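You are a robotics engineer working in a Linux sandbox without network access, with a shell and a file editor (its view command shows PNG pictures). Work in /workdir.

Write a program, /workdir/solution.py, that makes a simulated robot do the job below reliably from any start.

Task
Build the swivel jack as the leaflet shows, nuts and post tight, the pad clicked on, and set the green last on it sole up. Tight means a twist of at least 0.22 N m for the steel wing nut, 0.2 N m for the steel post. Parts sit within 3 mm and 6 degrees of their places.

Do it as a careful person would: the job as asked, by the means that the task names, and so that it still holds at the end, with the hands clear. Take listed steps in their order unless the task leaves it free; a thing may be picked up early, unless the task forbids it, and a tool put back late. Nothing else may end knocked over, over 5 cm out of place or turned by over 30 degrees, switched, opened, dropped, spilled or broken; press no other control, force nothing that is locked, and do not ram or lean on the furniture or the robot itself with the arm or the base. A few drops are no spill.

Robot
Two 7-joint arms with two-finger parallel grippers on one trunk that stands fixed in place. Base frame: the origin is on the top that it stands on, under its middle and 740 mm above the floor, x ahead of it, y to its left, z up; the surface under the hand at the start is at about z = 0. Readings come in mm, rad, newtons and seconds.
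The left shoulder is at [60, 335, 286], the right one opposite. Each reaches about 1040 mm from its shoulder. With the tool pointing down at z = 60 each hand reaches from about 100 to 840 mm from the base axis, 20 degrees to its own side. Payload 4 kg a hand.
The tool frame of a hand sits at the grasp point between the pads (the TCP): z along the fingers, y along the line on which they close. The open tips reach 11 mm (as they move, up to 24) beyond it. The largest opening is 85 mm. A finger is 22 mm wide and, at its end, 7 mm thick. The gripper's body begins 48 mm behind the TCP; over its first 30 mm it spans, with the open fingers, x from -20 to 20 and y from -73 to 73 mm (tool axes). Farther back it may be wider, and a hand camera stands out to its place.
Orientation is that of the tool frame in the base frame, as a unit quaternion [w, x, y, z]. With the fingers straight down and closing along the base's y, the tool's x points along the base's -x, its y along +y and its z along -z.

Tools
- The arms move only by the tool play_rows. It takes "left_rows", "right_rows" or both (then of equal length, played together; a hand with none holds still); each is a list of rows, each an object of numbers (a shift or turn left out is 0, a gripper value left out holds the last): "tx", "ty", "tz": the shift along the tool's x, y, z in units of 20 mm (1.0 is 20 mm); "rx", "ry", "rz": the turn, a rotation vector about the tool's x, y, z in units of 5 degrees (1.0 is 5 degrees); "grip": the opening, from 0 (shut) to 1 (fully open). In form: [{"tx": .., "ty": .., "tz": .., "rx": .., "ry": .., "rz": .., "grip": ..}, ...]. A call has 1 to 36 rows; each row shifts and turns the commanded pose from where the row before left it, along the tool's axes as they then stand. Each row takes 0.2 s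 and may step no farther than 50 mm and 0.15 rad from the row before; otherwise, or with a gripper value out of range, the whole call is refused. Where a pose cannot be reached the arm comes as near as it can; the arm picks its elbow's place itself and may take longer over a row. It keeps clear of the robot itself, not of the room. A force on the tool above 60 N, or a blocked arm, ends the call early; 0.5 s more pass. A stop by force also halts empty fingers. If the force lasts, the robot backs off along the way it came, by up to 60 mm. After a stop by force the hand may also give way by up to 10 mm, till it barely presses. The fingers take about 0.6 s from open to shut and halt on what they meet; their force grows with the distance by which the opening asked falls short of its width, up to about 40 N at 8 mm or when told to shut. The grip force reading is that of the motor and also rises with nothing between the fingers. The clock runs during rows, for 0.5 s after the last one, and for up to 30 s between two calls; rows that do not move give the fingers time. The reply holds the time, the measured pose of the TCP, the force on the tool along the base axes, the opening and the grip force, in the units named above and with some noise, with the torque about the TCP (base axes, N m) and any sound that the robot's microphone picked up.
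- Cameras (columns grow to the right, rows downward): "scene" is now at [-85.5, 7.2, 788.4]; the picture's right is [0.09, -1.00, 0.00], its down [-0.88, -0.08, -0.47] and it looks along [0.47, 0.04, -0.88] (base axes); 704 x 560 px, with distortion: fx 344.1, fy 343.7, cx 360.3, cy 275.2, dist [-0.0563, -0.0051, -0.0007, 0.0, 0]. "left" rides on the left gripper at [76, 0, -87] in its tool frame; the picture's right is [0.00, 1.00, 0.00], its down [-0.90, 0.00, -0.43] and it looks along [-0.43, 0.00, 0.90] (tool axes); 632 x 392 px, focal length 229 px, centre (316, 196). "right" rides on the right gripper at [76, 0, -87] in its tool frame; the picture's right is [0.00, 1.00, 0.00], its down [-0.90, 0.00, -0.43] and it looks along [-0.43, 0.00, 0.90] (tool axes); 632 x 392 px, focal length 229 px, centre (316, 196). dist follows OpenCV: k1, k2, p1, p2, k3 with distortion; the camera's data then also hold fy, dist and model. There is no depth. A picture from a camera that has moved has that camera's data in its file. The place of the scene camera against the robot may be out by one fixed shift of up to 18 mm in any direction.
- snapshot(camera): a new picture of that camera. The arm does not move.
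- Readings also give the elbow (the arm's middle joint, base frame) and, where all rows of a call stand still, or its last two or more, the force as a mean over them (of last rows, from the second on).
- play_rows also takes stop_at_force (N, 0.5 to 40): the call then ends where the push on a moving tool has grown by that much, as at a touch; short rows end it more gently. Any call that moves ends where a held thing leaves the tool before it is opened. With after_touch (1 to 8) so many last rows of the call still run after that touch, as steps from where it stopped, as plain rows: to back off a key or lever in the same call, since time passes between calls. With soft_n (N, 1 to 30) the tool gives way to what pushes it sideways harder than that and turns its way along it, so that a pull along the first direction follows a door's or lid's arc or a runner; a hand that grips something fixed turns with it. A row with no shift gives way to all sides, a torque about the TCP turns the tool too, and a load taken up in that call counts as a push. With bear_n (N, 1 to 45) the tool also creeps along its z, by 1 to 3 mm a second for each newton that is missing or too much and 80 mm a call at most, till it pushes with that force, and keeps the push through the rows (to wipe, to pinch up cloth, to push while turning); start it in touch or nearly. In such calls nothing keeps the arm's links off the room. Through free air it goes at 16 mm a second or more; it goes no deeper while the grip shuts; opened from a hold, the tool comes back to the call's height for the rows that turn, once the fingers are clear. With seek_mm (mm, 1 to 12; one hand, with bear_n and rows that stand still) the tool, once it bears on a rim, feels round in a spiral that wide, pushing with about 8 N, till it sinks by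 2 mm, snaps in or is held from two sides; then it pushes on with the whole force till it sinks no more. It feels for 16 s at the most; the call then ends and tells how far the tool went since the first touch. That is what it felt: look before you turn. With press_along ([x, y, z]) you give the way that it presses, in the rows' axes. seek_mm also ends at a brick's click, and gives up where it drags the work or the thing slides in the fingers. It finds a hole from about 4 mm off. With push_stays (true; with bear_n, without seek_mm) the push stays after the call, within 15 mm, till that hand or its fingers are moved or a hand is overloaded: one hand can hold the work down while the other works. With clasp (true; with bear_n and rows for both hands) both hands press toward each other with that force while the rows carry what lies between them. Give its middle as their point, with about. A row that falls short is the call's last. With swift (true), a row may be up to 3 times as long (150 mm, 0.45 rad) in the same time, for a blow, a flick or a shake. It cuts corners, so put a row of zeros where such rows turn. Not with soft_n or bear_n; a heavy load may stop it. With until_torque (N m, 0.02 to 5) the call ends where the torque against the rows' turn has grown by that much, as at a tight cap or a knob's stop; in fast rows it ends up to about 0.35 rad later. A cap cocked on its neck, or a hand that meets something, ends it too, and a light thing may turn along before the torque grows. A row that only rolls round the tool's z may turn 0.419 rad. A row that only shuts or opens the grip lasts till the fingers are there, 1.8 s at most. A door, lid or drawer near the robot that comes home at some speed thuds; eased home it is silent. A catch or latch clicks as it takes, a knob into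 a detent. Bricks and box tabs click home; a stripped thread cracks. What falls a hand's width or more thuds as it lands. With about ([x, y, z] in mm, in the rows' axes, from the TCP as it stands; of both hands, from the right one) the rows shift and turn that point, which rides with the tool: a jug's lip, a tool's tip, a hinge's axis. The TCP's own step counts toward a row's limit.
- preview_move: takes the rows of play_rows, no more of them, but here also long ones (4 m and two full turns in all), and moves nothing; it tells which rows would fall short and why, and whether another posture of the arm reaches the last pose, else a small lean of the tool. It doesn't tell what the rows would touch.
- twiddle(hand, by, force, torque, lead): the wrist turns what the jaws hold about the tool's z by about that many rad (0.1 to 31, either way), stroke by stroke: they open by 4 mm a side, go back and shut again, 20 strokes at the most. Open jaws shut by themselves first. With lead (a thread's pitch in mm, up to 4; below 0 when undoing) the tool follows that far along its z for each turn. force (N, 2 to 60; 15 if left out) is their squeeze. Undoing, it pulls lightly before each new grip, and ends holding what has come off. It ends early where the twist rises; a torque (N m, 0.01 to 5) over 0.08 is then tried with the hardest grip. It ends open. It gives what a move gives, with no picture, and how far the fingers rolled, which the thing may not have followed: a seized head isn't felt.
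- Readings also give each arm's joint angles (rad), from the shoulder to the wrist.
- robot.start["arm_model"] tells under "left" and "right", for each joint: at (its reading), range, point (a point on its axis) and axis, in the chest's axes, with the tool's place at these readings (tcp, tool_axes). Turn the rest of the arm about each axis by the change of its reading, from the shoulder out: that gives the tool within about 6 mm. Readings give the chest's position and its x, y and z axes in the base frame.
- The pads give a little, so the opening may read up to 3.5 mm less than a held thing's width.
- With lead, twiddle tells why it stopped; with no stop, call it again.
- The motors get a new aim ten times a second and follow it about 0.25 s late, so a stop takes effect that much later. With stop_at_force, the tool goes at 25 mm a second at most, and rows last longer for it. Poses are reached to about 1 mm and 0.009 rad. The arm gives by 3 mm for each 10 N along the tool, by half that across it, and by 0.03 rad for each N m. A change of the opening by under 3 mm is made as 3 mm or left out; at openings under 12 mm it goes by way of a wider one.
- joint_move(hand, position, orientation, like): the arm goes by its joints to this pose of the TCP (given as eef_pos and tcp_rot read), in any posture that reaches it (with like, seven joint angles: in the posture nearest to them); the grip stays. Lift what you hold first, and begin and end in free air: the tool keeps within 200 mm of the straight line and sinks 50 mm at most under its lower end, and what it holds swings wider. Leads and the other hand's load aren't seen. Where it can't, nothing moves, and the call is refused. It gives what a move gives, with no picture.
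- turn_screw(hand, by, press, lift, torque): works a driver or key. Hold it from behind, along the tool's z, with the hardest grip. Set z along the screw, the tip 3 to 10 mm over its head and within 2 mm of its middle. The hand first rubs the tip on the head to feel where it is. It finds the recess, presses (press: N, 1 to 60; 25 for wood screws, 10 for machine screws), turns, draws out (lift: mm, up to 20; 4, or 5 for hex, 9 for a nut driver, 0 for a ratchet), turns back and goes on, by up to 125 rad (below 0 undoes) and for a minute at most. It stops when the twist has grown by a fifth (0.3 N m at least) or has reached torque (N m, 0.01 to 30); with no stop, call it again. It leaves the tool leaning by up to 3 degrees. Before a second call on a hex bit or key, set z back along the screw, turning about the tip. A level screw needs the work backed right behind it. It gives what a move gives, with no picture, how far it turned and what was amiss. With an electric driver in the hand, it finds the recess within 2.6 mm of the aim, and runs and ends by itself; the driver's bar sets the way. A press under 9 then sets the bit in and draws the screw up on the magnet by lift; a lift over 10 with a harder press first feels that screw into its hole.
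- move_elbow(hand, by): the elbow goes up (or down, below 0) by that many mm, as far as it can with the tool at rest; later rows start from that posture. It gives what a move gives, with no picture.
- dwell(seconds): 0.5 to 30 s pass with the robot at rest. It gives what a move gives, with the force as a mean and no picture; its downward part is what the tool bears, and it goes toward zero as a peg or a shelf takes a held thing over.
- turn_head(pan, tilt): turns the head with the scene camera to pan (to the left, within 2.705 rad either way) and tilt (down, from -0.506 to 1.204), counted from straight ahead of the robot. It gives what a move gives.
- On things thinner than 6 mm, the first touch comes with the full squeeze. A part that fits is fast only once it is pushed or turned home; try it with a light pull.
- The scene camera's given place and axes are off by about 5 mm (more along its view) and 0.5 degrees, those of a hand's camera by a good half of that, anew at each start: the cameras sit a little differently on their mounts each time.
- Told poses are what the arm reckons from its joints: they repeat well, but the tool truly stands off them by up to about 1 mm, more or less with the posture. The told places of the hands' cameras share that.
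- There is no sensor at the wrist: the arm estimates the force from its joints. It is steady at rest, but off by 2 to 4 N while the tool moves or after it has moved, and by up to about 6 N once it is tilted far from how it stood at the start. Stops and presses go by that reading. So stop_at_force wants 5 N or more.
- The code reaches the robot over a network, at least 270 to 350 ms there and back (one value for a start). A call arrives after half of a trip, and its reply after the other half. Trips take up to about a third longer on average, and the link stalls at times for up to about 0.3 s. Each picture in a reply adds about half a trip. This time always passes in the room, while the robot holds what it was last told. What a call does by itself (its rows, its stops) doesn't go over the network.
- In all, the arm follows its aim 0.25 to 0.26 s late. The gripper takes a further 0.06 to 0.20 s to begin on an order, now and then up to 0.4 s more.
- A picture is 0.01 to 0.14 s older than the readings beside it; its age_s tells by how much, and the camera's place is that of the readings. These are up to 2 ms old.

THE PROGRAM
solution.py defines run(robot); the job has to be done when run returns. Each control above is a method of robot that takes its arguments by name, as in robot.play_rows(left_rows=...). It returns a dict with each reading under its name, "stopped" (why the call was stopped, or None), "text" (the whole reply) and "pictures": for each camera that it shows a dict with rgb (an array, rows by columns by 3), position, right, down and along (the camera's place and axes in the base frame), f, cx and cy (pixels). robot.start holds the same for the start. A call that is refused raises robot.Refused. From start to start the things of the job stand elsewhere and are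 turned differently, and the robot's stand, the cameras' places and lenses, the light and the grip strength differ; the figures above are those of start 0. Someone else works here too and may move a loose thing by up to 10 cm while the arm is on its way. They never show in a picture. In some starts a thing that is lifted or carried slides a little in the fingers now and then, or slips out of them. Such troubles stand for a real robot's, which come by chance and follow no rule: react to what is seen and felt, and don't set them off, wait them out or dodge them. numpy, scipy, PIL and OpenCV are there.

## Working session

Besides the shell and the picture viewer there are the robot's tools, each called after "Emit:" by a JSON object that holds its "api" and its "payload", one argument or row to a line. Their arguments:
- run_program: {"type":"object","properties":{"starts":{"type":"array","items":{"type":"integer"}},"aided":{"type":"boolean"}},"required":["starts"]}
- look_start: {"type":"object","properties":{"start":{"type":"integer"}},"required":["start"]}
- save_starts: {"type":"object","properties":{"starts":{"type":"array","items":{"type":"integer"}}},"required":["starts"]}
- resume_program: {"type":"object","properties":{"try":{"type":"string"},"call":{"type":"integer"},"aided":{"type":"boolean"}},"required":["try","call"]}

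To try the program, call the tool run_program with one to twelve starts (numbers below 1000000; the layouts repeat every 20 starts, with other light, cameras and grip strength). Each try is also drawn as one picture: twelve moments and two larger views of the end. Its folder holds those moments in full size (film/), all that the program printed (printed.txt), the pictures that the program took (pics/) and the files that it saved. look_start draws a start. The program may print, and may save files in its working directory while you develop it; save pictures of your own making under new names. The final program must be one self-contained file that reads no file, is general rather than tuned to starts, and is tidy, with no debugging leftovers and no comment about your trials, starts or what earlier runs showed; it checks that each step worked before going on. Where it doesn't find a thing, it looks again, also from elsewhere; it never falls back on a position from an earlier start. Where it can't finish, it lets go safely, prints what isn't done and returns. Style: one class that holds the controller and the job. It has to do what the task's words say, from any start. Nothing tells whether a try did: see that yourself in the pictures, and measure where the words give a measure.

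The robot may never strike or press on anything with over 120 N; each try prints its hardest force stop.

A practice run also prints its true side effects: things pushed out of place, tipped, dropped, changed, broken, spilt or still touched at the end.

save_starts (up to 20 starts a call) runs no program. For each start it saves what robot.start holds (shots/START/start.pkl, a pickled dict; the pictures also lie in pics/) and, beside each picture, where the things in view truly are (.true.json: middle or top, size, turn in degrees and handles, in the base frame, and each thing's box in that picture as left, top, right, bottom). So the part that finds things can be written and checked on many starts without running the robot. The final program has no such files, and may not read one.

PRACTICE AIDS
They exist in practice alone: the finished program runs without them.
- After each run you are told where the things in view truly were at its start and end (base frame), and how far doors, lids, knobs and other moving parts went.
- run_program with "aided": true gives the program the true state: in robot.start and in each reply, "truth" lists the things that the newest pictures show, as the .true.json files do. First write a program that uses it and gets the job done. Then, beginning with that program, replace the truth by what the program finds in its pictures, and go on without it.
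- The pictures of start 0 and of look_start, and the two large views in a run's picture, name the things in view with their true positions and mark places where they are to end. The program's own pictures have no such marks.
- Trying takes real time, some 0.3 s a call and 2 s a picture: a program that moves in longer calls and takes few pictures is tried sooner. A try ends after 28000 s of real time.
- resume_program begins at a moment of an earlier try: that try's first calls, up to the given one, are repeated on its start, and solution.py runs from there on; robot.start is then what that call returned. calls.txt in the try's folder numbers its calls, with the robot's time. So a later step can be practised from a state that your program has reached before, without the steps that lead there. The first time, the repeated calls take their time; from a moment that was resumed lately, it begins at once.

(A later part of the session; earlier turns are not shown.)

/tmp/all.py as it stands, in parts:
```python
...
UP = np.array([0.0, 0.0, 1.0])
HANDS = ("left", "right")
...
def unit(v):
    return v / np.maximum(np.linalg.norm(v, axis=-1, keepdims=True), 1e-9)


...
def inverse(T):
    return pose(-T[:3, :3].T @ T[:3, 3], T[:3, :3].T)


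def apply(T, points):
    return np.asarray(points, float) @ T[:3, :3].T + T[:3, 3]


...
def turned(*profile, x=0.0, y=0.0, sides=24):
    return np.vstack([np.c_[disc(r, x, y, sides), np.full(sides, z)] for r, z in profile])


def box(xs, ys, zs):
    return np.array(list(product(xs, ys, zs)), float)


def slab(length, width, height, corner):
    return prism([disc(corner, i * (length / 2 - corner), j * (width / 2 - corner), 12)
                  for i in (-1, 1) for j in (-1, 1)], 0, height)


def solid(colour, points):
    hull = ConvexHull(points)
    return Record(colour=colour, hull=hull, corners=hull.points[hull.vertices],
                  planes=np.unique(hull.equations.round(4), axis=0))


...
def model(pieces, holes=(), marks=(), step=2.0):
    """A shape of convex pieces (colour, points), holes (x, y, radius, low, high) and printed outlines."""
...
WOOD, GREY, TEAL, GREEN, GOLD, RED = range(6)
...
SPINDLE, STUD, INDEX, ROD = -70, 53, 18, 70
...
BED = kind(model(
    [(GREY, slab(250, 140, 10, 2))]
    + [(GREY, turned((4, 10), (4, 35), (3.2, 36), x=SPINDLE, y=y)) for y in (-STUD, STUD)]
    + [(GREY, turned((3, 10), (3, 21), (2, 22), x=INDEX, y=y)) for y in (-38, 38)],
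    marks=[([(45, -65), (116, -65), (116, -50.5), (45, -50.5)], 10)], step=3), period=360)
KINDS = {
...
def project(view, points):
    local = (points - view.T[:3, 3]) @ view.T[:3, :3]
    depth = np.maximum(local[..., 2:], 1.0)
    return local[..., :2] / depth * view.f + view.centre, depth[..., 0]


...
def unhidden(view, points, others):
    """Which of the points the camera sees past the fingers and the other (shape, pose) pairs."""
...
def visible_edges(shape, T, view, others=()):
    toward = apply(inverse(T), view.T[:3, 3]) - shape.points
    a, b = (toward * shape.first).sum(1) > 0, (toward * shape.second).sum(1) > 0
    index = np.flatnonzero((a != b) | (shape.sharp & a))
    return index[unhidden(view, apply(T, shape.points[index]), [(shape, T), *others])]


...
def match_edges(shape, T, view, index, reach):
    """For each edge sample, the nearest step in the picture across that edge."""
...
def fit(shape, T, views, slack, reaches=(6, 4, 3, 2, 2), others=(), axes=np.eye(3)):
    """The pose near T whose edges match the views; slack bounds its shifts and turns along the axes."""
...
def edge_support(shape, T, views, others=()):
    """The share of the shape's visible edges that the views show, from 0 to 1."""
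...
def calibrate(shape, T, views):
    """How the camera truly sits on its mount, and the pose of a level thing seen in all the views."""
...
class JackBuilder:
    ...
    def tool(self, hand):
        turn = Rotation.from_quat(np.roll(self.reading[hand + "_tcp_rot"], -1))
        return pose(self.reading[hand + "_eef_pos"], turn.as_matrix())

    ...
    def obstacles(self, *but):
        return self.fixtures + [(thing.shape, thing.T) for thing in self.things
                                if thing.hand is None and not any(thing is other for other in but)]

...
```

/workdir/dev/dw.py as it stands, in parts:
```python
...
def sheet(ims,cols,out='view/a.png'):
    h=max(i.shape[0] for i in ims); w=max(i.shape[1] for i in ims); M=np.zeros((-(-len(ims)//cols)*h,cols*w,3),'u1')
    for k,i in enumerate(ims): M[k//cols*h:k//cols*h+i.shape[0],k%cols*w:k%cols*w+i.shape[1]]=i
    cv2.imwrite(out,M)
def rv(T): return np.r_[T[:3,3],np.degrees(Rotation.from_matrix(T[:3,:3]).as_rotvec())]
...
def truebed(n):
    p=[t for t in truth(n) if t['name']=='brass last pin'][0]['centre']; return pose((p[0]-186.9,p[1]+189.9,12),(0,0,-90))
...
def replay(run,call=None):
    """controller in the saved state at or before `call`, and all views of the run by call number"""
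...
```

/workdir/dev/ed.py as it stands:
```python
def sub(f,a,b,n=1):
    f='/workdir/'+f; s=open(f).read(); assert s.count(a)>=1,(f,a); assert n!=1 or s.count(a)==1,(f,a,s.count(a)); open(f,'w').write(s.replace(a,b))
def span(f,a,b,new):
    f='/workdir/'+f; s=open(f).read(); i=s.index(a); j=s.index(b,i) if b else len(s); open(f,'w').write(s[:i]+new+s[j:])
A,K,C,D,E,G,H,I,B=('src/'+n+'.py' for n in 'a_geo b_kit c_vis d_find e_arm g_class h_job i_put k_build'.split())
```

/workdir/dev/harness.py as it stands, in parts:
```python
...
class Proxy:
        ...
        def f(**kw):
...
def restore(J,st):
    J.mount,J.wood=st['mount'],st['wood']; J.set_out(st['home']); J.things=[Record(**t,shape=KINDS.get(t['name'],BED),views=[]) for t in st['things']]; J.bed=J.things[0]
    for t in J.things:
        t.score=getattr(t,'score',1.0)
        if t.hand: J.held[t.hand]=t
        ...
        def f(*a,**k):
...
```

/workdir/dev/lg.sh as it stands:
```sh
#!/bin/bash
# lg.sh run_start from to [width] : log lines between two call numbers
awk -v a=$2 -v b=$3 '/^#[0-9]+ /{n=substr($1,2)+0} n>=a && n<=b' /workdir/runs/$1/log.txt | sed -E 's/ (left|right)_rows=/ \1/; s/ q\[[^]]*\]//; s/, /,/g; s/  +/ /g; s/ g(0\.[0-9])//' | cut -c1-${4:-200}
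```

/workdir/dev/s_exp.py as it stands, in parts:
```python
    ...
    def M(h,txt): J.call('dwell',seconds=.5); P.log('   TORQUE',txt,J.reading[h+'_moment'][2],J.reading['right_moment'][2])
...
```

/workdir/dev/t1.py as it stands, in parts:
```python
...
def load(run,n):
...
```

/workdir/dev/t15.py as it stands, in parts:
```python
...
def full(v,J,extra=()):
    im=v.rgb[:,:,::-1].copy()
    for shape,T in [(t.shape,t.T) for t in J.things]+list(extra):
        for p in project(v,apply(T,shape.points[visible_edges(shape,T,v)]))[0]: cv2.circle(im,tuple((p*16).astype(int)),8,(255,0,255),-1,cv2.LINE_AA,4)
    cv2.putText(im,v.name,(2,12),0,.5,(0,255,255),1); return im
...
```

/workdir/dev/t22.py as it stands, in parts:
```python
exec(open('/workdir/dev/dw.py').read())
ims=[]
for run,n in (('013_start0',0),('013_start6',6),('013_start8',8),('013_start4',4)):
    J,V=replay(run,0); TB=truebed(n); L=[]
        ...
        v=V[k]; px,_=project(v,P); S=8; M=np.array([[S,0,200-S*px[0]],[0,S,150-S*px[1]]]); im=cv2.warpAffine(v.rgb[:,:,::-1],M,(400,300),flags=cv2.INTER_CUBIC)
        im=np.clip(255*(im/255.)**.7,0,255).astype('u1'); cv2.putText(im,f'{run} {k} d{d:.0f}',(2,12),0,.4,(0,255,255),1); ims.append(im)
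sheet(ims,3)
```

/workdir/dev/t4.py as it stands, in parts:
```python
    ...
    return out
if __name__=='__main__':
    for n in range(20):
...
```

View /workdir/view/a.png

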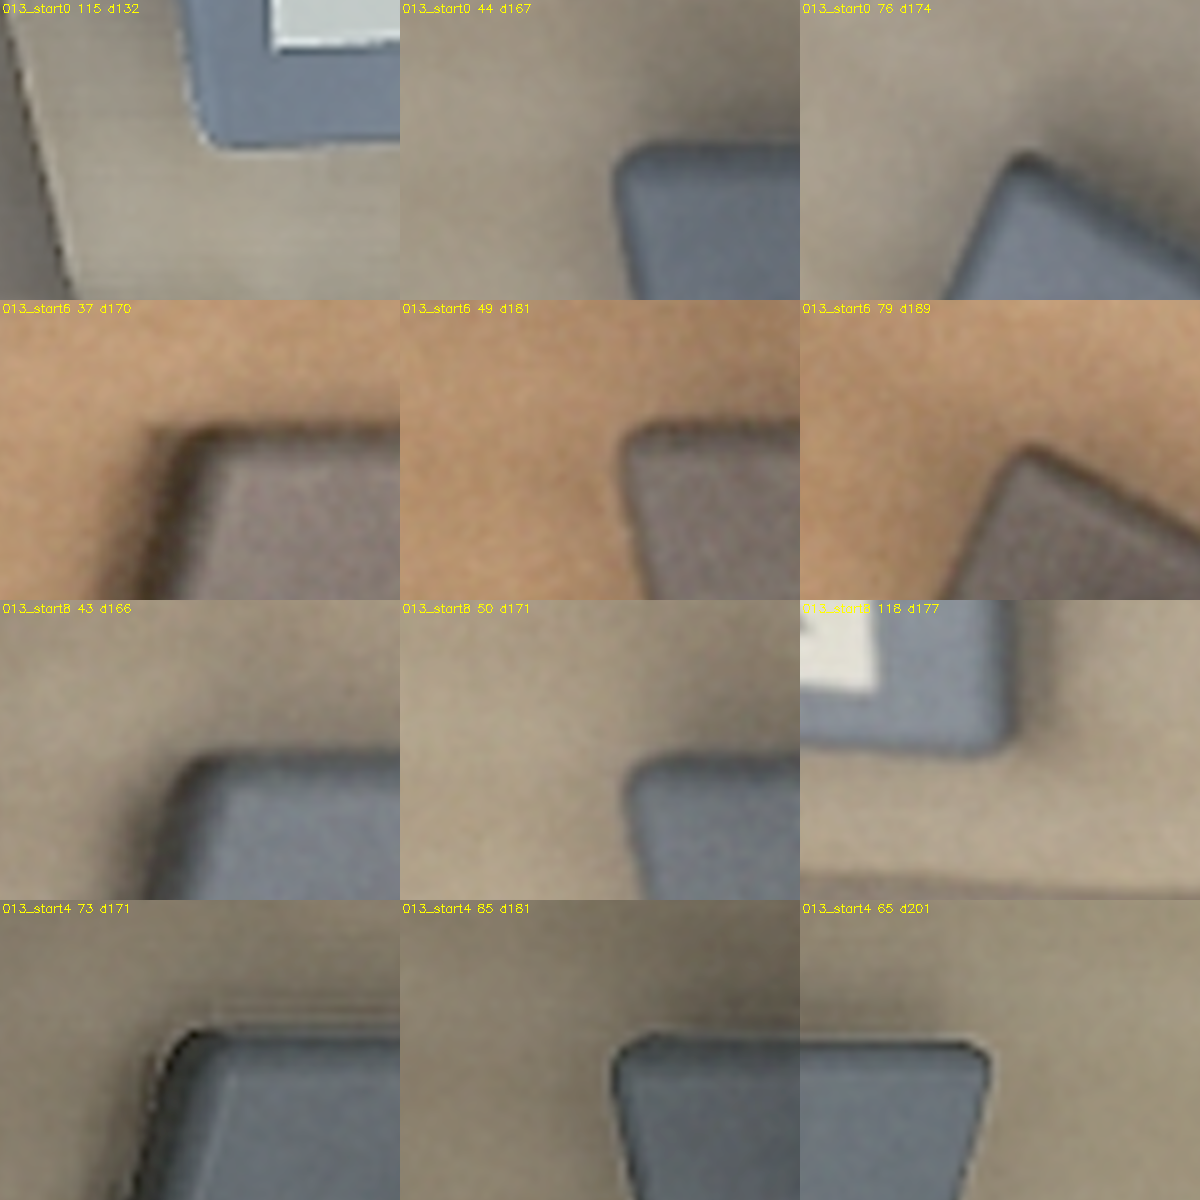

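```bash
cd /workdir && cat > dev/t23.py <<'EOF'
exec(open('/workdir/dev/dw.py').read())
def slab2(length,width,height,corner,r,rb):
    out=[]
    for rr,z0,s in ((r,height-r,1),(rb,rb,-1)):
        for a in np.radians((0,30,60,90)):
            inset=rr*(1-np.cos(a)); z=z0+s*rr*np.sin(a)
            for i in (-1,1):
                for j in (-1,1):
                    b=np.radians((0,30,60,90)); out+=list(np.c_[i*(length/2-corner+max(corner-inset,0.05)*np.cos(b)),j*(width/2-corner+max(corner-inset,.05)*np.sin(b)),np.full(4,z)])
    return np.array(out)
def bed(p):
    return model([(GREY, slab2(p['L'],p['W'],10,p['c'],p['r'],p['rb']))]
    + [(GREY, turned((4, 10), (4, p['sh']-p['sc']), (4-p['sc'], p['sh']), x=p['sx'], y=y)) for y in (-STUD, STUD)]
    + [(GREY, turned((3, 10), (3, p['ph']-1), (2, p['ph']), x=p['px'], y=y)) for y in (-p['py'], p['py'])],
    marks=[([(p['l0'], p['l2']), (p['l1'], p['l2']), (p['l1'], p['l3']), (p['l0'], p['l3'])], 10)], step=3)
P0=dict(L=250,W=140,c=2.5,r=2.5,rb=2.5,sh=36,sc=.8,sx=-70,ph=22,px=18,py=38,l0=45,l1=116,l2=-65,l3=-50.5)
if __name__=='__main__':
  D=[]
  for n in (0,1,2,3,4,5,6,8):
    J,V=replay(f'013_start{n}',0); ks=sorted(V)[:10]
    for h in HANDS:
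        vs=[V[k] for k in ks if V[k].hand==h]
        for v in vs: v.chroma=v.colours=None
        D.append((n,h,vs))
  pickle.dump(D,open('/tmp/bedviews.pkl','wb'))
  for name,sh in [('old',BED)]+[(f'r{r}',bed({**P0,'r':r,'c':r,'rb':r})) for r in (1.2,2,3)]:
    res=[calibrate(sh,truebed(n),vs) for n,h,vs in D]
    print(name,np.mean([r.support for r in res]).round(3),'bed err',np.mean([r.T[:2,3]-truebed(d[0])[:2,3] for r,d in zip(res,D)],0),np.std([r.T[:2,3]-truebed(d[0])[:2,3] for r,d in zip(res,D)],0),'mount',np.mean([rv(r.mount) for r in res],0),np.std([rv(r.mount) for r in res],0))
EOF
time python3 dev/t23.py
```

```text
old 0.491 bed err [ 0.1 -0. ] [0.6 0.7] mount [-1.7 -0.  -0.4 -0.  -0.1 -0. ] [1.9 1.8 3.6 0.2 0.2 0.2]
r1.2 0.501 bed err [ 0.2 -0.1] [0.6 0.8] mount [-1.6 -0.1  0.5 -0.  -0.1  0.1] [1.8 1.8 3.6 0.2 0.2 0.3]
r2 0.503 bed err [0.2 0.2] [0.6 0.8] mount [-1.6 -0.3  1.   0.  -0.1  0. ] [1.7 1.9 3.6 0.2 0.2 0.2]
r3 0.494 bed err [0.2 0.1] [0.6 0.8] mount [-1.6 -0.2  1.8  0.  -0.1 -0. ] [1.6 1.9 3.7 0.2 0.2 0.2]
real	0m22.949s
user	0m20.300s
sys	0m1.353s
```

```bash
cd /workdir && cat > dev/t24.py <<'EOF'
__name__='x'
exec(open('/workdir/dev/t23.py').read())
D=pickle.load(open('/tmp/bedviews.pkl','rb')); P={**P0,'r':2,'c':2,'rb':2}
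def scan(key,vals,fits):
    out=[]
    for x in vals:
        sh=bed({**P,key:x}); got=0
        for (n,h,vs),Ts in zip(D,fits):
            for v,T in zip(vs,Ts):
                idx=visible_edges(sh,T,v)
                if len(idx)>20:
                    m=match_edges(sh,T,v,idx,2); got+=(m.length*(m.strength*np.exp(-.5*(m.miss/.6)**2)-.3)).sum()
        out.append(got)
    out=np.array(out); return out-out.max()
for it in range(2):
    sh=bed(P); res=[calibrate(sh,truebed(n),vs) for n,h,vs in D]
    print(np.mean([r.support for r in res]).round(3),'mount',np.mean([rv(r.mount) for r in res],0),np.std([rv(r.mount) for r in res],0))
    fits=[[fit(sh,r.T,[v],(1,1,.5,.1,.1,.3),(2,2)) for v in d[2]] for r,d in zip(res,D)]
    print('view scatter',np.std([(T-r.T)[:3,3] for r,Ts in zip(res,fits) for T in Ts],0))
    for key,st in dict(l0=.5,l1=.5,l2=.3,l3=.3,sh=.5,sc=.3,sx=.3,ph=.5,px=.3,py=.3,L=.4,W=.4,r=.5,rb=.5).items():
        vals=P[key]+st*np.arange(-2,3); s=scan(key,vals,fits); print(key,vals,s.round())
        if key[0]=='l': P[key]=round(vals[s.argmax()],2)
print(P)
EOF
time python3 dev/t24.py
```

```text
0.503 mount [-1.6 -0.3  1.   0.  -0.1  0. ] [1.7 1.9 3.6 0.2 0.2 0.2]
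view scatter [0.2 0.4 0.2]
l0 [44.  44.5 45.  45.5 46. ] [-281.  -56.    0. -191. -456.]
l1 [115.  115.5 116.  116.5 117. ] [-153.    0.  -36. -175. -310.]
l2 [-65.6 -65.3 -65.  -64.7 -64.4] [-1404.  -723.  -115.     0.  -325.]
l3 [-51.1 -50.8 -50.5 -50.2 -49.9] [-1616.  -857.  -194.     0.  -321.]
sh [35.  35.5 36.  36.5 37. ] [   0.  -50.  -88. -124. -153.]
sc [0.2 0.5 0.8 1.1 1.4] [-86. -67. -46. -24.   0.]
sx [-70.6 -70.3 -70.  -69.7 -69.4] [-137. -105.  -69.  -32.    0.]
ph [21.  21.5 22.  22.5 23. ] [   0.  -36.  -65.  -87. -109.]
px [17.4 17.7 18.  18.3 18.6] [-29.  -8.   0.  -7. -28.]
py [37.4 37.7 38.  38.3 38.6] [ -72.  -18.    0.  -27. -101.]
L [249.2 249.6 250.  250.4 250.8] [-1033.  -281.     0.  -165.  -817.]
W [139.2 139.6 140.  140.4 140.8] [-2788.  -847.     0.  -249. -1599.]
r [1.  1.5 2.  2.5 3. ] [-1406.  -188.     0.  -776. -2393.]
rb [1.  1.5 2.  2.5 3. ] [-231.  -76.    0.  -12. -134.]
0.512 mount [-1.6 -0.3  1.1  0.  -0.1  0. ] [1.8 1.8 3.7 0.2 0.2 0.2]
view scatter [0.2 0.3 0.2]
l0 [44.  44.5 45.  45.5 46. ] [-261.  -41.    0. -219. -458.]
l1 [114.5 115.  115.5 116.  116.5] [-338. -146.    0.  -76. -212.]
l2 [-65.3 -65.  -64.7 -64.4 -64.1] [-1146.  -424.     0.   -58.  -591.]
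l3 [-50.8 -50.5 -50.2 -49.9 -49.6] [-1269.  -446.     0.   -25.  -577.]
sh [35.  35.5 36.  36.5 37. ] [   0.  -45.  -81. -116. -147.]
sc [0.2 0.5 0.8 1.1 1.4] [-86. -65. -44. -18.   0.]
sx [-70.6 -70.3 -70.  -69.7 -69.4] [-127.  -96.  -64.  -28.    0.]
ph [21.  21.5 22.  22.5 23. ] [   0.  -32.  -59.  -78. -101.]
px [17.4 17.7 18.  18.3 18.6] [-33. -15.   0. -11. -33.]
py [37.4 37.7 38.  38.3 38.6] [ -76.  -21.    0.  -36. -116.]
L [249.2 249.6 250.  250.4 250.8] [-916. -227.    0. -229. -929.]
W [139.2 139.6 140.  140.4 140.8] [-2638.  -751.     0.  -400. -1909.]
r [1.  1.5 2.  2.5 3. ] [-1760.  -366.     0.  -611. -2083.]
rb [1.  1.5 2.  2.5 3. ] [-231.  -71.    0.  -25. -155.]
{'L': 250, 'W': 140, 'c': 2, 'r': 2, 'rb': 2, 'sh': 36, 'sc': 0.8, 'sx': -70, 'ph': 22, 'px': 18, 'py': 38, 'l0': np.float64(45.0), 'l1': np.float64(115.5), 'l2': np.float64(-64.7), 'l3': np.float64(-50.2)}
real	0m35.152s
user	0m34.302s
sys	0m0.158s
```

```bash
cd /workdir && cat > dev/t25.py <<'EOF'
__name__='x'
exec(open('/workdir/dev/t23.py').read())
P={**P0,'r':2,'c':2,'rb':2,'l1':115.6,'l2':-64.6,'l3':-50.1}; sh=bed(P); ims=[]
for run,n in (('013_start0',0),('013_start6',6),('013_start8',8),('013_start4',4)):
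    J,V=replay(run,0); TB=truebed(n); ks=sorted(V)
    for h in HANDS:
        m=calibrate(sh,TB,[V[k] for k in ks[:10] if V[k].hand==h]).mount
        for v in V.values():
            if v.hand==h: v.T=v.told@m
    for feats in (((-70,53,32),(-70,-53,32)),((18,38,19),(18,-38,19))):
      L=[]
      for c in feats:
        Q=apply(TB,c); L+=[(np.linalg.norm(v.T[:3,3]-Q)/np.sqrt(np.hypot(*unit(v.T[:3,3]-Q)[:2])),k,Q) for k,v in V.items() if k<(62 if c[0]<0 else 45) and unhidden(v,Q+box((-7,7),(-7,7),(0,)),()).all()]
      L.sort(key=lambda a:a[0])
      for d,k,Q in L[:2]:
        v=V[k]; T=fit(sh,TB,[v],(1.5,1.5,.3,.01,.01,.3),(5,3,2,2)); px,_=project(v,Q); S=10; M=np.array([[S,0,150-S*px[0]],[0,S,150-S*px[1]]]); im=cv2.warpAffine(v.rgb[:,:,::-1],M,(300,300),flags=cv2.INTER_CUBIC)
        im=np.clip(255*(im/255.)**.7,0,255).astype('u1'); cv2.putText(im,f'{run} {k} d{d:.0f}',(2,12),0,.4,(0,255,255),1)
        for p in project(v,apply(T,sh.points[visible_edges(sh,T,v)]))[0]: cv2.circle(im,tuple(((p*S+M[:,2])*16).astype(int)),14,(255,0,255),-1,cv2.LINE_AA,4)
        ims.append(im)
sheet(ims,4)
EOF
python3 dev/t25.py
```

```text
(no output)
```

View /workdir/view/a.png

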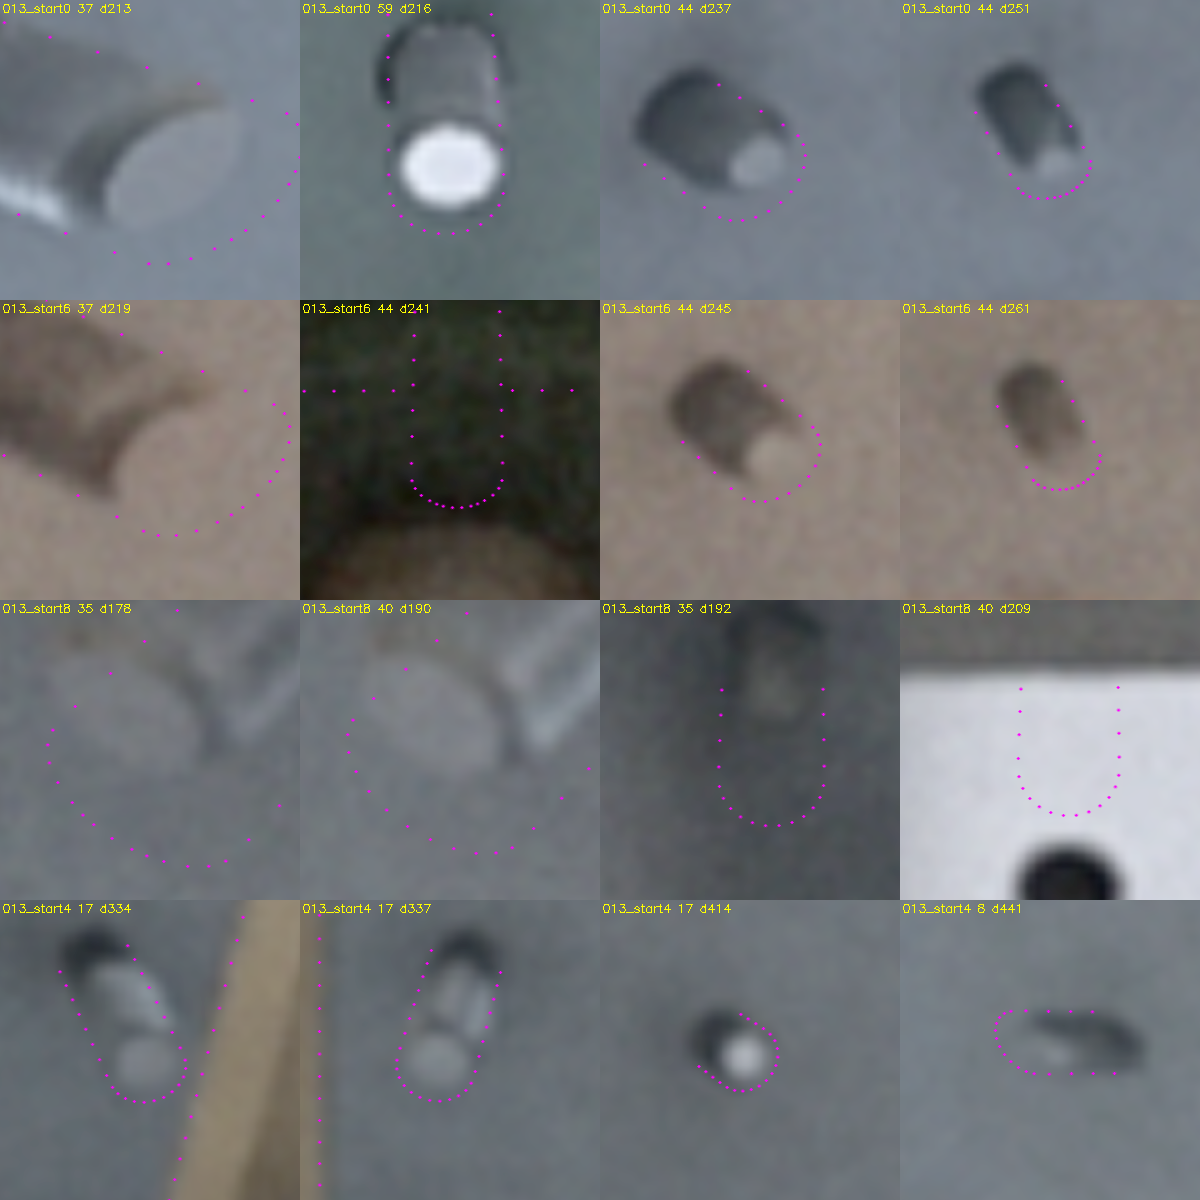

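```bash
cd /workdir && cat > dev/t26.py <<'EOF'
exec(open('/workdir/dev/dw.py').read())
import copy
def bederr(sh,label):
    E=[]
    for n,lim in ((0,150),(1,80),(4,140),(5,80),(6,85),(8,160)):
        J,V=CACHE.setdefault(n,None) or replay(f'013_start{n}',0); CACHE[n]=J,V; TB=truebed(n); ks=sorted(V); R=pickle.load(open(f'runs/013_start{n}/replies.pkl','rb'))
        log=open(f'runs/013_start{n}/log.txt').read().split('\n')
        aimed=[int(log[i-1].split()[0][1:]) for i,l in enumerate(log) if l.startswith('    regard')]
        for h in HANDS:
            c=calibrate(sh,TB,[V[k] for k in ks[:10] if V[k].hand==h])
            for k in aimed:
                v=V[k]
                if v.hand==h and k<lim:
                    v.T=v.told@c.mount; st=[s for s in sorted(int(f.split('_')[-1][:-4]) for f in glob.glob(f'runs/013_start{n}/state_*.pkl')) if s<k][-1]
                    restore(J,pickle.load(open(f'runs/013_start{n}/state_{st}.pkl','rb')))
                    T=fit(sh,c.T,[v],(1.5,1.5,.3,.01,.01,.3),(5,3,2,2),J.obstacles(J.bed)); p=apply(inverse(TB),v.tool[:3,3]); p[2]=30
                    e=(apply(T,p)-apply(TB,p)); a=unit(v.tool[:3,0]*(1,1,0)); E.append((n,k,h=='left',e@a,e@np.cross(UP,a),e[2],edge_support(sh,T,[v],J.obstacles(J.bed))))
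    E=np.array(E); print(label,'mean',E[:,3:].mean(0).round(2).tolist(),'std',E[:,3:].std(0).round(2).tolist()); return E
CACHE={}
E0=bederr(BED,'now'); print(E0.round(1))
EOF
python3 dev/t26.py | head -1
python3 - <<'EOF'
exec(open('/workdir/dev/ed.py').read())
span(A,'def slab(','def solid(','''def slab(length, width, height, radius):
    """A block on z = 0 with all its edges rounded."""
    quarter = np.radians([0, 30, 60, 90])
    bulge = radius * np.array([(np.cos(a) * np.cos(b), np.sin(a) * np.cos(b), np.sin(b)) for a in quarter for b in quarter])
    core = np.array([length, width, height]) / 2 - radius
    return np.vstack([(core + bulge) * signs for signs in product((-1, 1), repeat=3)]) + height / 2 * UP


''')
sub(K,'turned((4, 10), (4, 35), (3.2, 36), x=SPINDLE, y=y)','turned((4, 10), (4, 33.5), (2.8, 35.5), x=SPINDLE, y=y)')
sub(K,'turned((3, 10), (3, 21), (2, 22), x=INDEX, y=y)','turned((3, 10), (3, 19.5), (1.7, 21.5), x=INDEX, y=y)')
sub(K,'[(45, -65), (116, -65), (116, -50.5), (45, -50.5)]','[(45, -64.6), (115.6, -64.6), (115.6, -50.1), (45, -50.1)]')
EOF
python3 dev/t26.py
```

```text
now mean [-0.21, -0.2, -0.1, 0.42] std [0.8, 0.49, 0.21, 0.07]
now mean [-0.36, -0.22, -0.03, 0.43] std [0.7, 0.48, 0.19, 0.09]
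[[  0.   44.    1.   -1.    0.2  -0.3   0.4]
 [  0.   59.    1.   -1.2   0.3  -0.4   0.4]
 [  0.   69.    1.   -1.1   0.2  -0.2   0.4]
 [  0.   89.    1.   -1.    0.2  -0.5   0.4]
 [  1.   44.    1.   -0.3   0.5  -0.1   0.5]
 [  1.   68.    1.    0.1   0.1   0.1   0.6]
 [  4.   65.    1.   -0.1  -0.    0.    0.5]
 [  4.   80.    1.   -1.1  -0.3   0.1   0.4]
 [  4.   97.    1.   -0.6  -0.2   0.1   0.5]
 [  4.  114.    1.   -0.3  -0.5  -0.1   0.5]
 [  5.   64.    1.   -0.9  -0.1   0.1   0.5]
 [  6.   44.    1.    0.3  -0.7   0.1   0.5]
 [  6.   59.    1.    0.4  -0.4  -0.    0.5]
 [  6.   69.    1.    0.7  -0.3  -0.    0.5]
 [  6.   79.    1.    0.1  -0.6   0.1   0.5]
 [  8.   35.    1.   -0.8  -1.1  -0.    0.2]
 [  8.   50.    1.   -0.6  -1.1   0.1   0.3]
 [  8.   95.    1.   -0.2   0.5   0.1   0.4]
 [  8.  110.    1.   -0.4   0.3   0.3   0.3]
 [  8.  125.    1.   -1.   -0.8  -0.    0.3]
 [  8.  158.    0.    1.6  -0.7   0.    0.3]]
```

```bash
cd /workdir && for r in runs/01[0123]_start*; do awk -v r=${r#runs/} '/take </{split($0,a,"<"); split(a[2],b,"["); nm=b[1]; match($0,/lean[0-9]+/); ln=substr($0,RSTART,RLENGTH)} /^    lower/{printf "%s %s %s %s h=%s |", r, nm, $2, ln, $NF; pend=1} /since the first touch/{match($0,/touch: \[[^]]*\]/); printf " seek%s", substr($0,RSTART+6,RLENGTH-6)} /^    (slide_in|screw_on|set_down)/{print " " $1, $NF}' $r/log.txt; done | grep -v set_down | cut -c1-170
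```

```text
010_start0 index block  left lean12 h=2.33 |010_start0 spindle foot  left lean12 h=1.12 |010_start0 washer  left lean12 h=4.05 |010_start0 washer  left lean12 h=20.47 | s
012_start0 washer  left lean12 h=15.72 | seek [1.4, 0.6, -2.9] slide_in True
012_start1 spindle foot  left lean12 h=1.68 | slide_in True
012_start1 washer  left lean24 h=3.51 | slide_in True
012_start3 spindle foot  left lean12 h=1.64 | slide_in True
012_start3 post  left lean0 h=7.47 |012_start3 brass pin  right lean0 h=2.06 |012_start4 index block  left lean24 h=2.22 | slide_in True
012_start4 spindle foot  left lean12 h=1.73 | slide_in True
012_start4 bearing ring  left lean12 h=1.86 | slide_in True
012_start4 swivel arm  left lean0 h=2.31 | slide_in True
012_start4 spacer  right lean12 h=-1.39 | slide_in True
012_start4 spacer  right lean24 h=-1.08 | slide_in True
012_start4 saddle  right lean0 h=0.46 | slide_in True
012_start4 pad  right lean0 h=-0.41 |012_start5  left  h=1.79 |012_start5  left  h=2.00 |012_start8 index block  left lean24 h=6.04 | slide_in True
012_start8 spindle foot  left lean12 h=1.42 | slide_in True
012_start8 bearing ring  left lean0 h=1.75 | slide_in True
012_start8 swivel arm  left lean0 h=1.18 | slide_in True
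012_start8 collar  left lean12 h=2.72 | slide_in True
012_start8 index pin  left lean0 h=17.88 | slide_in True
013_start0 spindle foot  left lean12 h=1.79 | slide_in True
013_start0 washer  left lean12 h=15.86 | seek [0.8, -0.6, -4.1] seek [-0.2, -0.4, 0.0] slide_in False
013_start0 washer  left lean12 h=11.64 | seek [-9.8, 1.1, -5.6] slide_in True
013_start0 washer  left lean12 h=15.72 | seek [2.8, 0.1, -9.4] slide_in True
013_start0 wing nut  right lean0 h=9.81 | screw_on True
013_start1 spindle foot  left lean12 h=1.68 | slide_in True
013_start1 washer  left lean24 h=15.43 | seek [2.5, -0.4, -12.3] slide_in True
013_start1 wing nut  right lean0 h=93.30 | screw_on False
013_start1 wing nut  right lean0 h=10.41 | screw_on False
013_start2 spindle foot  left lean12 h=10.86 | seek [-0.2, 0.4, -10.1] slide_in True
013_start2 washer  left lean0 h=15.49 | seek [-0.1, -0.2, -0.4] seek [0.1, 0.5, -6.8] slide_in True
013_start2 wing nut  right lean0 h=11.29 | screw_on True
013_start3 spindle foot  left lean12 h=1.56 | slide_in True
013_start3 post  left lean0 h=7.33 | screw_on False
013_start4 index block  left lean0 h=1.97 | slide_in True
013_start4 spindle foot  left lean12 h=1.49 | slide_in True
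013_start4 bearing ring  left lean12 h=31.53 | seek [1.8, 0.3, -29.4] slide_in True
013_start4 swivel arm  left lean0 h=2.57 | slide_in True
013_start4 sleeve  right lean36 h=2.34 | slide_in True
013_start4 spacer  right lean12 h=2.48 | slide_in True
013_start4 spacer  right lean36 h=2.48 | slide_in True
013_start4 saddle  right lean0 h=2.10 | slide_in True
013_start4 pad  right lean0 h=8.04 | seek [2.5, -0.2, -1.9] seek [-0.2, 4.4, -3.9] slide_in True
013_start5 spindle foot  left lean12 h=1.92 | slide_in True
013_start5 post  right lean0 h=9.88 | screw_on True
013_start5 brass pin  right lean0 h=3.76 | seek [-1.0, 3.3, 0.3] seek [0.0, -2.9, -0.8] slide_in True
013_start6 spindle foot  left lean12 h=1.62 | slide_in True
013_start6 washer  left lean0 h=12.39 | seek [0.5, 0.3, -0.1] seek [-0.2, -0.4, 0.1] slide_in False
013_start6 washer  left lean0 h=13.23 | seek [0.8, 0.9, 0.4] seek [-0.3, -0.4, 0.1] slide_in False
013_start6 washer  left lean0 h=12.42 | seek [1.1, 1.6, -0.7] seek [-0.4, -0.3, 0.2] slide_in False
013_start6 washer  left lean0 h=2.13 | slide_in True
013_start8 index block  left lean24 h=1.92 | slide_in True
013_start8 spindle foot  left lean12 h=1.29 | slide_in True
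013_start8 bearing ring  left lean0 h=2.06 | slide_in True
013_start8 swivel arm  left lean0 h=2.69 | slide_in True
013_start8 collar  left lean24 h=2.92 | slide_in True
013_start8 index pin  right lean43 h=32.84 | seek [2.6, -2.3, -30.9] slide_in True
```

```bash
cd /workdir && dev/lg.sh 013_start6 50 112 230 | grep -vE "confirm|pic[0-9]" ; cat > dev/t27.py <<'EOF'
exec(open('/workdir/dev/dw.py').read())
run=sys.argv[1]; J,V=replay(run,0); ims=[]
for k in map(int,sys.argv[2:]):
    v=V[k]; im=cv2.resize(v.rgb[130:300,236:406,::-1],None,fx=2.4,fy=2.4,interpolation=cv2.INTER_CUBIC); im=np.clip(255*(im/255.)**.7,0,255).astype('u1'); cv2.putText(im,f'{run} {k}',(2,12),0,.4,(0,255,255),1); ims.append(im)
sheet(ims,3)
EOF
python3 dev/t27.py 013_start6 52 59 69 79
```

```text
#51 t92 c0 left10 p[324.4,485.8,108.5] F[0.5,-0.6,-0.3] M[0.27,0.05,0.05] w85.1 
 approach <washer [324.2 485.2 20. 0. 0. -1.7] s0.34> . -> <plan left c1.4 at[324.2 485.2 43.1] lean0 slant0 open40> 
#54 t97 c0 left15 stop_at_force=9 p[324.4,484.6,42.9] F[0.2,0.6,1.3] M[0.15,0.19,0.19] w39.7 
#55 t98 c0 left1 p[324.4,484.6,43.2] F[0.3,0.5,1.6] M[0.16,0.19,0.19] w22.1 g43.9 
#56 t100 c0 left3 p[324.7,484.5,83.6] F[-0.3,-0.2,-1.7] M[0.14,-0.05,0.0] w22.1 g43.7 
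 take <washer [324.2 485.2 20. 0. 0. -1.7] s0.34> <plan left c1.4 at[324.2 485.2 43.1] lean0 slant0 open40> -> True 
#58 t102 c0 left7 p[355.0,181.3,111.3] F[0.3,2.2,0.0] M[-0.28,0.28,0.04] w22.1 g43.6 
 regard left . -> None moved [ 1. -0. 0.] turn [ 0. 0.1 -0. ] sup 0.27
 refit -> None bed [-0.4 0.4 -0.3] yaw0.14 sup0.50
 aim left . [354.5 181.9 32.2 -0. 0. -0.1] -> [353.2 182.4 54.9 180. -0.4 -0.2] 
#60 t105 c0 left4 p[353.8,182.3,73.7] F[-1.2,-0.4,1.3] M[0.13,-0.12,0.1] w22.1 g44.0 
#61 t107 c0 left8 stop_at_force=9 p[353.8,182.8,67.3] F[-0.2,1.1,1.4] M[-0.05,0.0,-0.03] w22.1 g43.6 stopped in row 8 (left hand): FORCE
 lower left [353.2 182.4 54.9 180. -0.4 -0.2] 16 2.30 9 -> 12.39 
#62 t108 c0 left1 p[354.1,182.6,69.3] F[-0.5,1.0,0.3] M[0.09,-0.07,0.03] w22.1 g43.5 
#63 t114 c0 left3 bear_n=14 seek_mm=4 p[355.3,183.0,66.5] F[-0.1,0.7,1.5] M[-0.07,0.09,0.15] w22.1 g43.6 the left tool went since the first touch: [0.5,0.3,-0.1] stopped in row 3 (left hand): it sank and bears again,or is held fro
#64 t116 c0 left1 p[355.0,183.0,68.2] F[0.4,0.5,-0.2] M[0.03,0.1,0.03] w22.1 g43.8 
#65 t123 c0 left3 bear_n=14 seek_mm=4 p[354.9,182.7,66.4] F[0.1,1.4,1.1] M[-0.08,0.09,0.15] w22.1 g43.4 the left tool went since the first touch: [-0.2,-0.4,0.1] stopped in row 3 (left hand): it sank and bears again,or is held fro
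 slide_in left . [353.2 182.4 54.9 180. -0.4 -0.2] -> False 
#66 t126 c0 left7 p[354.5,182.7,97.4] F[0.2,-0.4,-1.7] M[0.01,0.08,0.02] w22.1 g44.3 
 shun left [353.2 182.4 54.9 180. -0.4 -0.2] -> None 
#68 t127 c0 left4 p[353.6,182.9,110.8] F[-0.3,-0.4,0.5] M[0.23,0.06,0.01] w20.5 g43.8 
 regard left . -> None moved [ 0.5 -0.1 0. ] turn [ 0. -0. -0.] sup 0.13
 refit -> None bed [-0.2 -0.4 0. ] yaw-0.04 sup0.50
 aim left . [354. 182.5 31.9 0. 0. -30. ] -> [ 352.7 182.6 55. -173.9 46.3 0.1] 
#70 t130 c0 left4 p[352.0,182.4,73.2] F[0.2,0.5,0.2] M[-0.08,0.14,0.01] w20.5 g43.5 
#71 t132 c0 left8 stop_at_force=9 p[352.5,182.7,68.2] F[0.2,1.2,-1.0] M[-0.09,0.09,0.09] w20.5 g44.0 stopped in row 8 (left hand): FORCE
 lower left [ 352.7 182.6 55. -173.9 46.3 0.1] 16 2.30 9 -> 13.23 
#72 t133 c0 left1 p[352.8,182.9,70.4] F[-0.2,1.2,-2.0] M[0.0,0.01,-0.01] w20.5 g43.7 
#73 t140 c0 left3 bear_n=14 seek_mm=4 p[354.5,184.1,67.8] F[-1.6,0.5,-1.1] M[-0.09,-0.23,-0.13] w20.5 g43.6 the left tool went since the first touch: [0.8,0.9,0.4] stopped in row 3 (left hand): it sank and bears again,or is held f
#74 t141 c0 left1 p[354.4,184.0,69.9] F[-0.4,1.4,-2.1] M[-0.02,-0.06,0.01] w20.5 g43.6 
#75 t148 c0 left3 bear_n=14 seek_mm=4 p[354.6,182.7,66.9] F[-0.4,0.8,-0.3] M[-0.1,-0.04,0.05] w20.5 g44.1 the left tool went since the first touch: [-0.3,-0.4,0.1] stopped in row 3 (left hand): it sank and bears again,or is held f
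 slide_in left . [ 352.7 182.6 55. -173.9 46.3 0.1] -> False 
#76 t150 c0 left7 p[354.3,182.7,98.1] F[0.8,0.4,-1.9] M[0.13,0.17,-0.03] w20.5 g43.7 
 shun left [ 352.7 182.6 55. -173.9 46.3 0.1] -> None 
#78 t153 c0 left8 p[352.8,181.6,110.7] F[0.1,-0.5,-2.1] M[0.15,0.12,0.04] w20.5 g44.1 
 regard left . -> None moved [-0.1 0.2 -0. ] turn [ 0. -0. -0.] sup 0.10
 refit -> None bed [-0.1 0.5 0.1] yaw-0.06 sup0.48
 aim left . [353.9 182. 32. -0. 0. 30. ] -> [352.8 181.9 55.1 173.8 46.6 -0.1] 
#80 t155 c0 left4 p[353.0,182.0,73.5] F[0.5,0.8,0.7] M[-0.04,0.23,0.11] w20.5 g44.0 
#81 t157 c0 left8 stop_at_force=9 p[353.4,182.2,67.5] F[1.2,-0.2,1.1] M[-0.03,0.16,-0.01] w20.5 g44.3 stopped in row 8 (left hand): FORCE
 lower left [352.8 181.9 55.1 173.8 46.6 -0.1] 16 2.30 9 -> 12.42 
#82 t158 c0 left1 p[353.1,181.9,69.8] F[0.9,0.1,-2.0] M[0.03,0.25,-0.16] w20.5 g44.0 
#83 t166 c0 left3 bear_n=14 seek_mm=4 p[354.5,183.8,66.9] F[-0.3,-0.7,-0.2] M[0.02,0.05,0.0] w20.5 g43.7 the left tool went since the first touch: [1.1,1.6,-0.7] stopped in row 3 (left hand): it sank and bears again,or is held fro
#84 t167 c0 left1 p[354.6,183.5,68.8] F[-0.5,-0.2,-1.8] M[0.0,0.04,-0.09] w20.5 g43.4 
#85 t174 c0 left3 bear_n=14 seek_mm=4 p[354.0,183.3,67.0] F[0.3,1.5,-0.4] M[0.01,0.28,0.06] w20.5 g44.1 the left tool went since the first touch: [-0.4,-0.3,0.2] stopped in row 3 (left hand): it sank and bears again,or is held fro
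 slide_in left . [352.8 181.9 55.1 173.8 46.6 -0.1] -> False 
#86 t176 c0 left7 p[353.9,183.1,97.2] F[1.3,-0.1,-1.8] M[0.07,0.24,0.01] w20.5 g44.8 
 shun left [352.8 181.9 55.1 173.8 46.6 -0.1] -> None 
#88 t180 c0 left10 p[315.4,-188.3,59.8] F[-1.1,1.2,-1.6] M[-0.1,-0.05,0.06] w20.5 g43.9 
#89 t182 c0 left10 stop_at_force=7 p[315.0,-188.0,41.5] F[-0.2,1.4,0.8] M[-0.13,0.14,0.19] w20.5 g44.0 stopped in row 7 (left hand): FORCE
#90 t183 c0 left1 p[315.0,-188.1,41.4] F[-0.2,1.1,0.2] M[-0.13,0.13,0.19] w31.4 
#91 t185 c0 left3 p[315.5,-188.0,101.8] F[0.3,-0.5,-2.3] M[0.04,0.24,-0.02] w31.4 
 put_down left -> None 
#93 t187 c0 left1 p[316.4,-187.5,106.5] F[-0.3,0.3,-2.0] M[0.08,-0.06,0.05] w85.1 
 approach <washer [ 317.4 -187.6 12. 0. -0. 28.7] s0.31> . -> <plan left c2.0 at[ 317.4 -187.6 37.1] lean0 slant0 open40> 
#96 t192 c0 left15 stop_at_force=9 p[317.8,-187.5,36.2] F[-0.2,-0.4,2.6] M[0.09,0.08,0.17] w39.7 
#97 t193 c0 left1 p[317.8,-187.4,36.3] F[-0.1,-0.5,2.6] M[0.05,0.11,0.16] w20.5 g43.9 
#98 t195 c0 left3 p[318.2,-187.8,76.7] F[-0.2,-0.6,-1.8] M[0.23,0.09,-0.07] w20.5 g43.9 
 take <washer [ 317.4 -187.6 12. 0. -0. 28.7] s0.31> <plan left c2.0 at[ 317.4 -187.6 37.1] lean0 slant0 open40> -> True 
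#100 t198 c0 left9 p[353.6,183.0,112.3] F[0.3,-0.8,0.0] M[0.27,0.21,0.0] w20.5 g43.4 
 regard left . -> None moved [-0.4 0.6 0. ] turn [ 0. 0.1 -0. ] sup 0.33
 refit -> None bed [ 1.1 0.4 -0.2] yaw-0.14 sup0.39
 aim left . [353.8 182.5 32.1 0. -0. 29.9] -> [355. 183.8 56.2 155.8 90. -0.2] 
#102 t200 c0 left4 p[354.5,183.8,74.1] F[0.6,-0.1,0.9] M[0.08,0.12,0.14] w20.5 g43.5 
#103 t202 c0 left8 stop_at_force=9 p[355.0,183.8,58.3] F[0.3,1.9,1.6] M[-0.26,0.07,0.16] w20.5 g43.3 
 lower left [355. 183.8 56.2 155.8 90. -0.2] 16 2.30 9 -> 2.13 
 slide_in left . [355. 183.8 56.2 155.8 90. -0.2] -> True 
#104 t203 c0 left1 p[355.0,183.9,58.3] F[0.3,2.0,1.7] M[-0.27,0.1,0.13] w29.1 
#105 t205 c0 left4 p[354.7,183.8,119.6] F[-0.4,0.7,-0.5] M[0.0,0.16,-0.13] w29.1 
 refit -> None bed [-0.1 -0.1 0. ] yaw-0.11 sup0.39 washer [-0.2 -0.3 -2.1] yaw-0.11 sup0.44
 seated <washer [354.8 182.5 32. -0. -0. 30.2] s0.31> left [355.1 182.8 31.9 0. -0. 30.3] -> True 
 fit_part washer . -> <washer [354.8 182.5 32. -0. -0. 30.2] s0.31> 
===== fit_part washer done at call 106 t 205.0
 approach <wing nut [206.8 26.9 8.3 85.2 -34.4 -34.4] s0.36> . -> None 
 approach <wing nut [206.8 26.9 8.3 85.2 -34.4 -34.4] s0.36> . -> None 
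 approach <wing nut [206.8 26.9 8.3 85.2 -34.4 -34.4] s0.36> . -> None 
 approach <wing nut [ 347.4 -266.5 20.2 71.5 -57. -30.7] s0.26> . -> None 
 approach <wing nut [ 347.4 -266.5 20.2 71.5 -57. -30.7] s0.26> . -> None 
#108 t216 c0 left10 p[399.0,561.0,289.9] F[-1.3,0.4,-1.5] M[0.2,-0.28,0.01] w29.1 
#110 t220 c0 right9 p[331.9,-276.8,99.9] F[0.7,1.6,-1.0] M[-0.25,0.25,-0.04] w85.1 
 approach <wing nut [ 345.4 -266.2 20.2 71.7 -56.8 -30.3] s0.23> . -> <plan right c1.1 at[ 330.6 -275.5 34.8] lean90 slant0 open56> 
```

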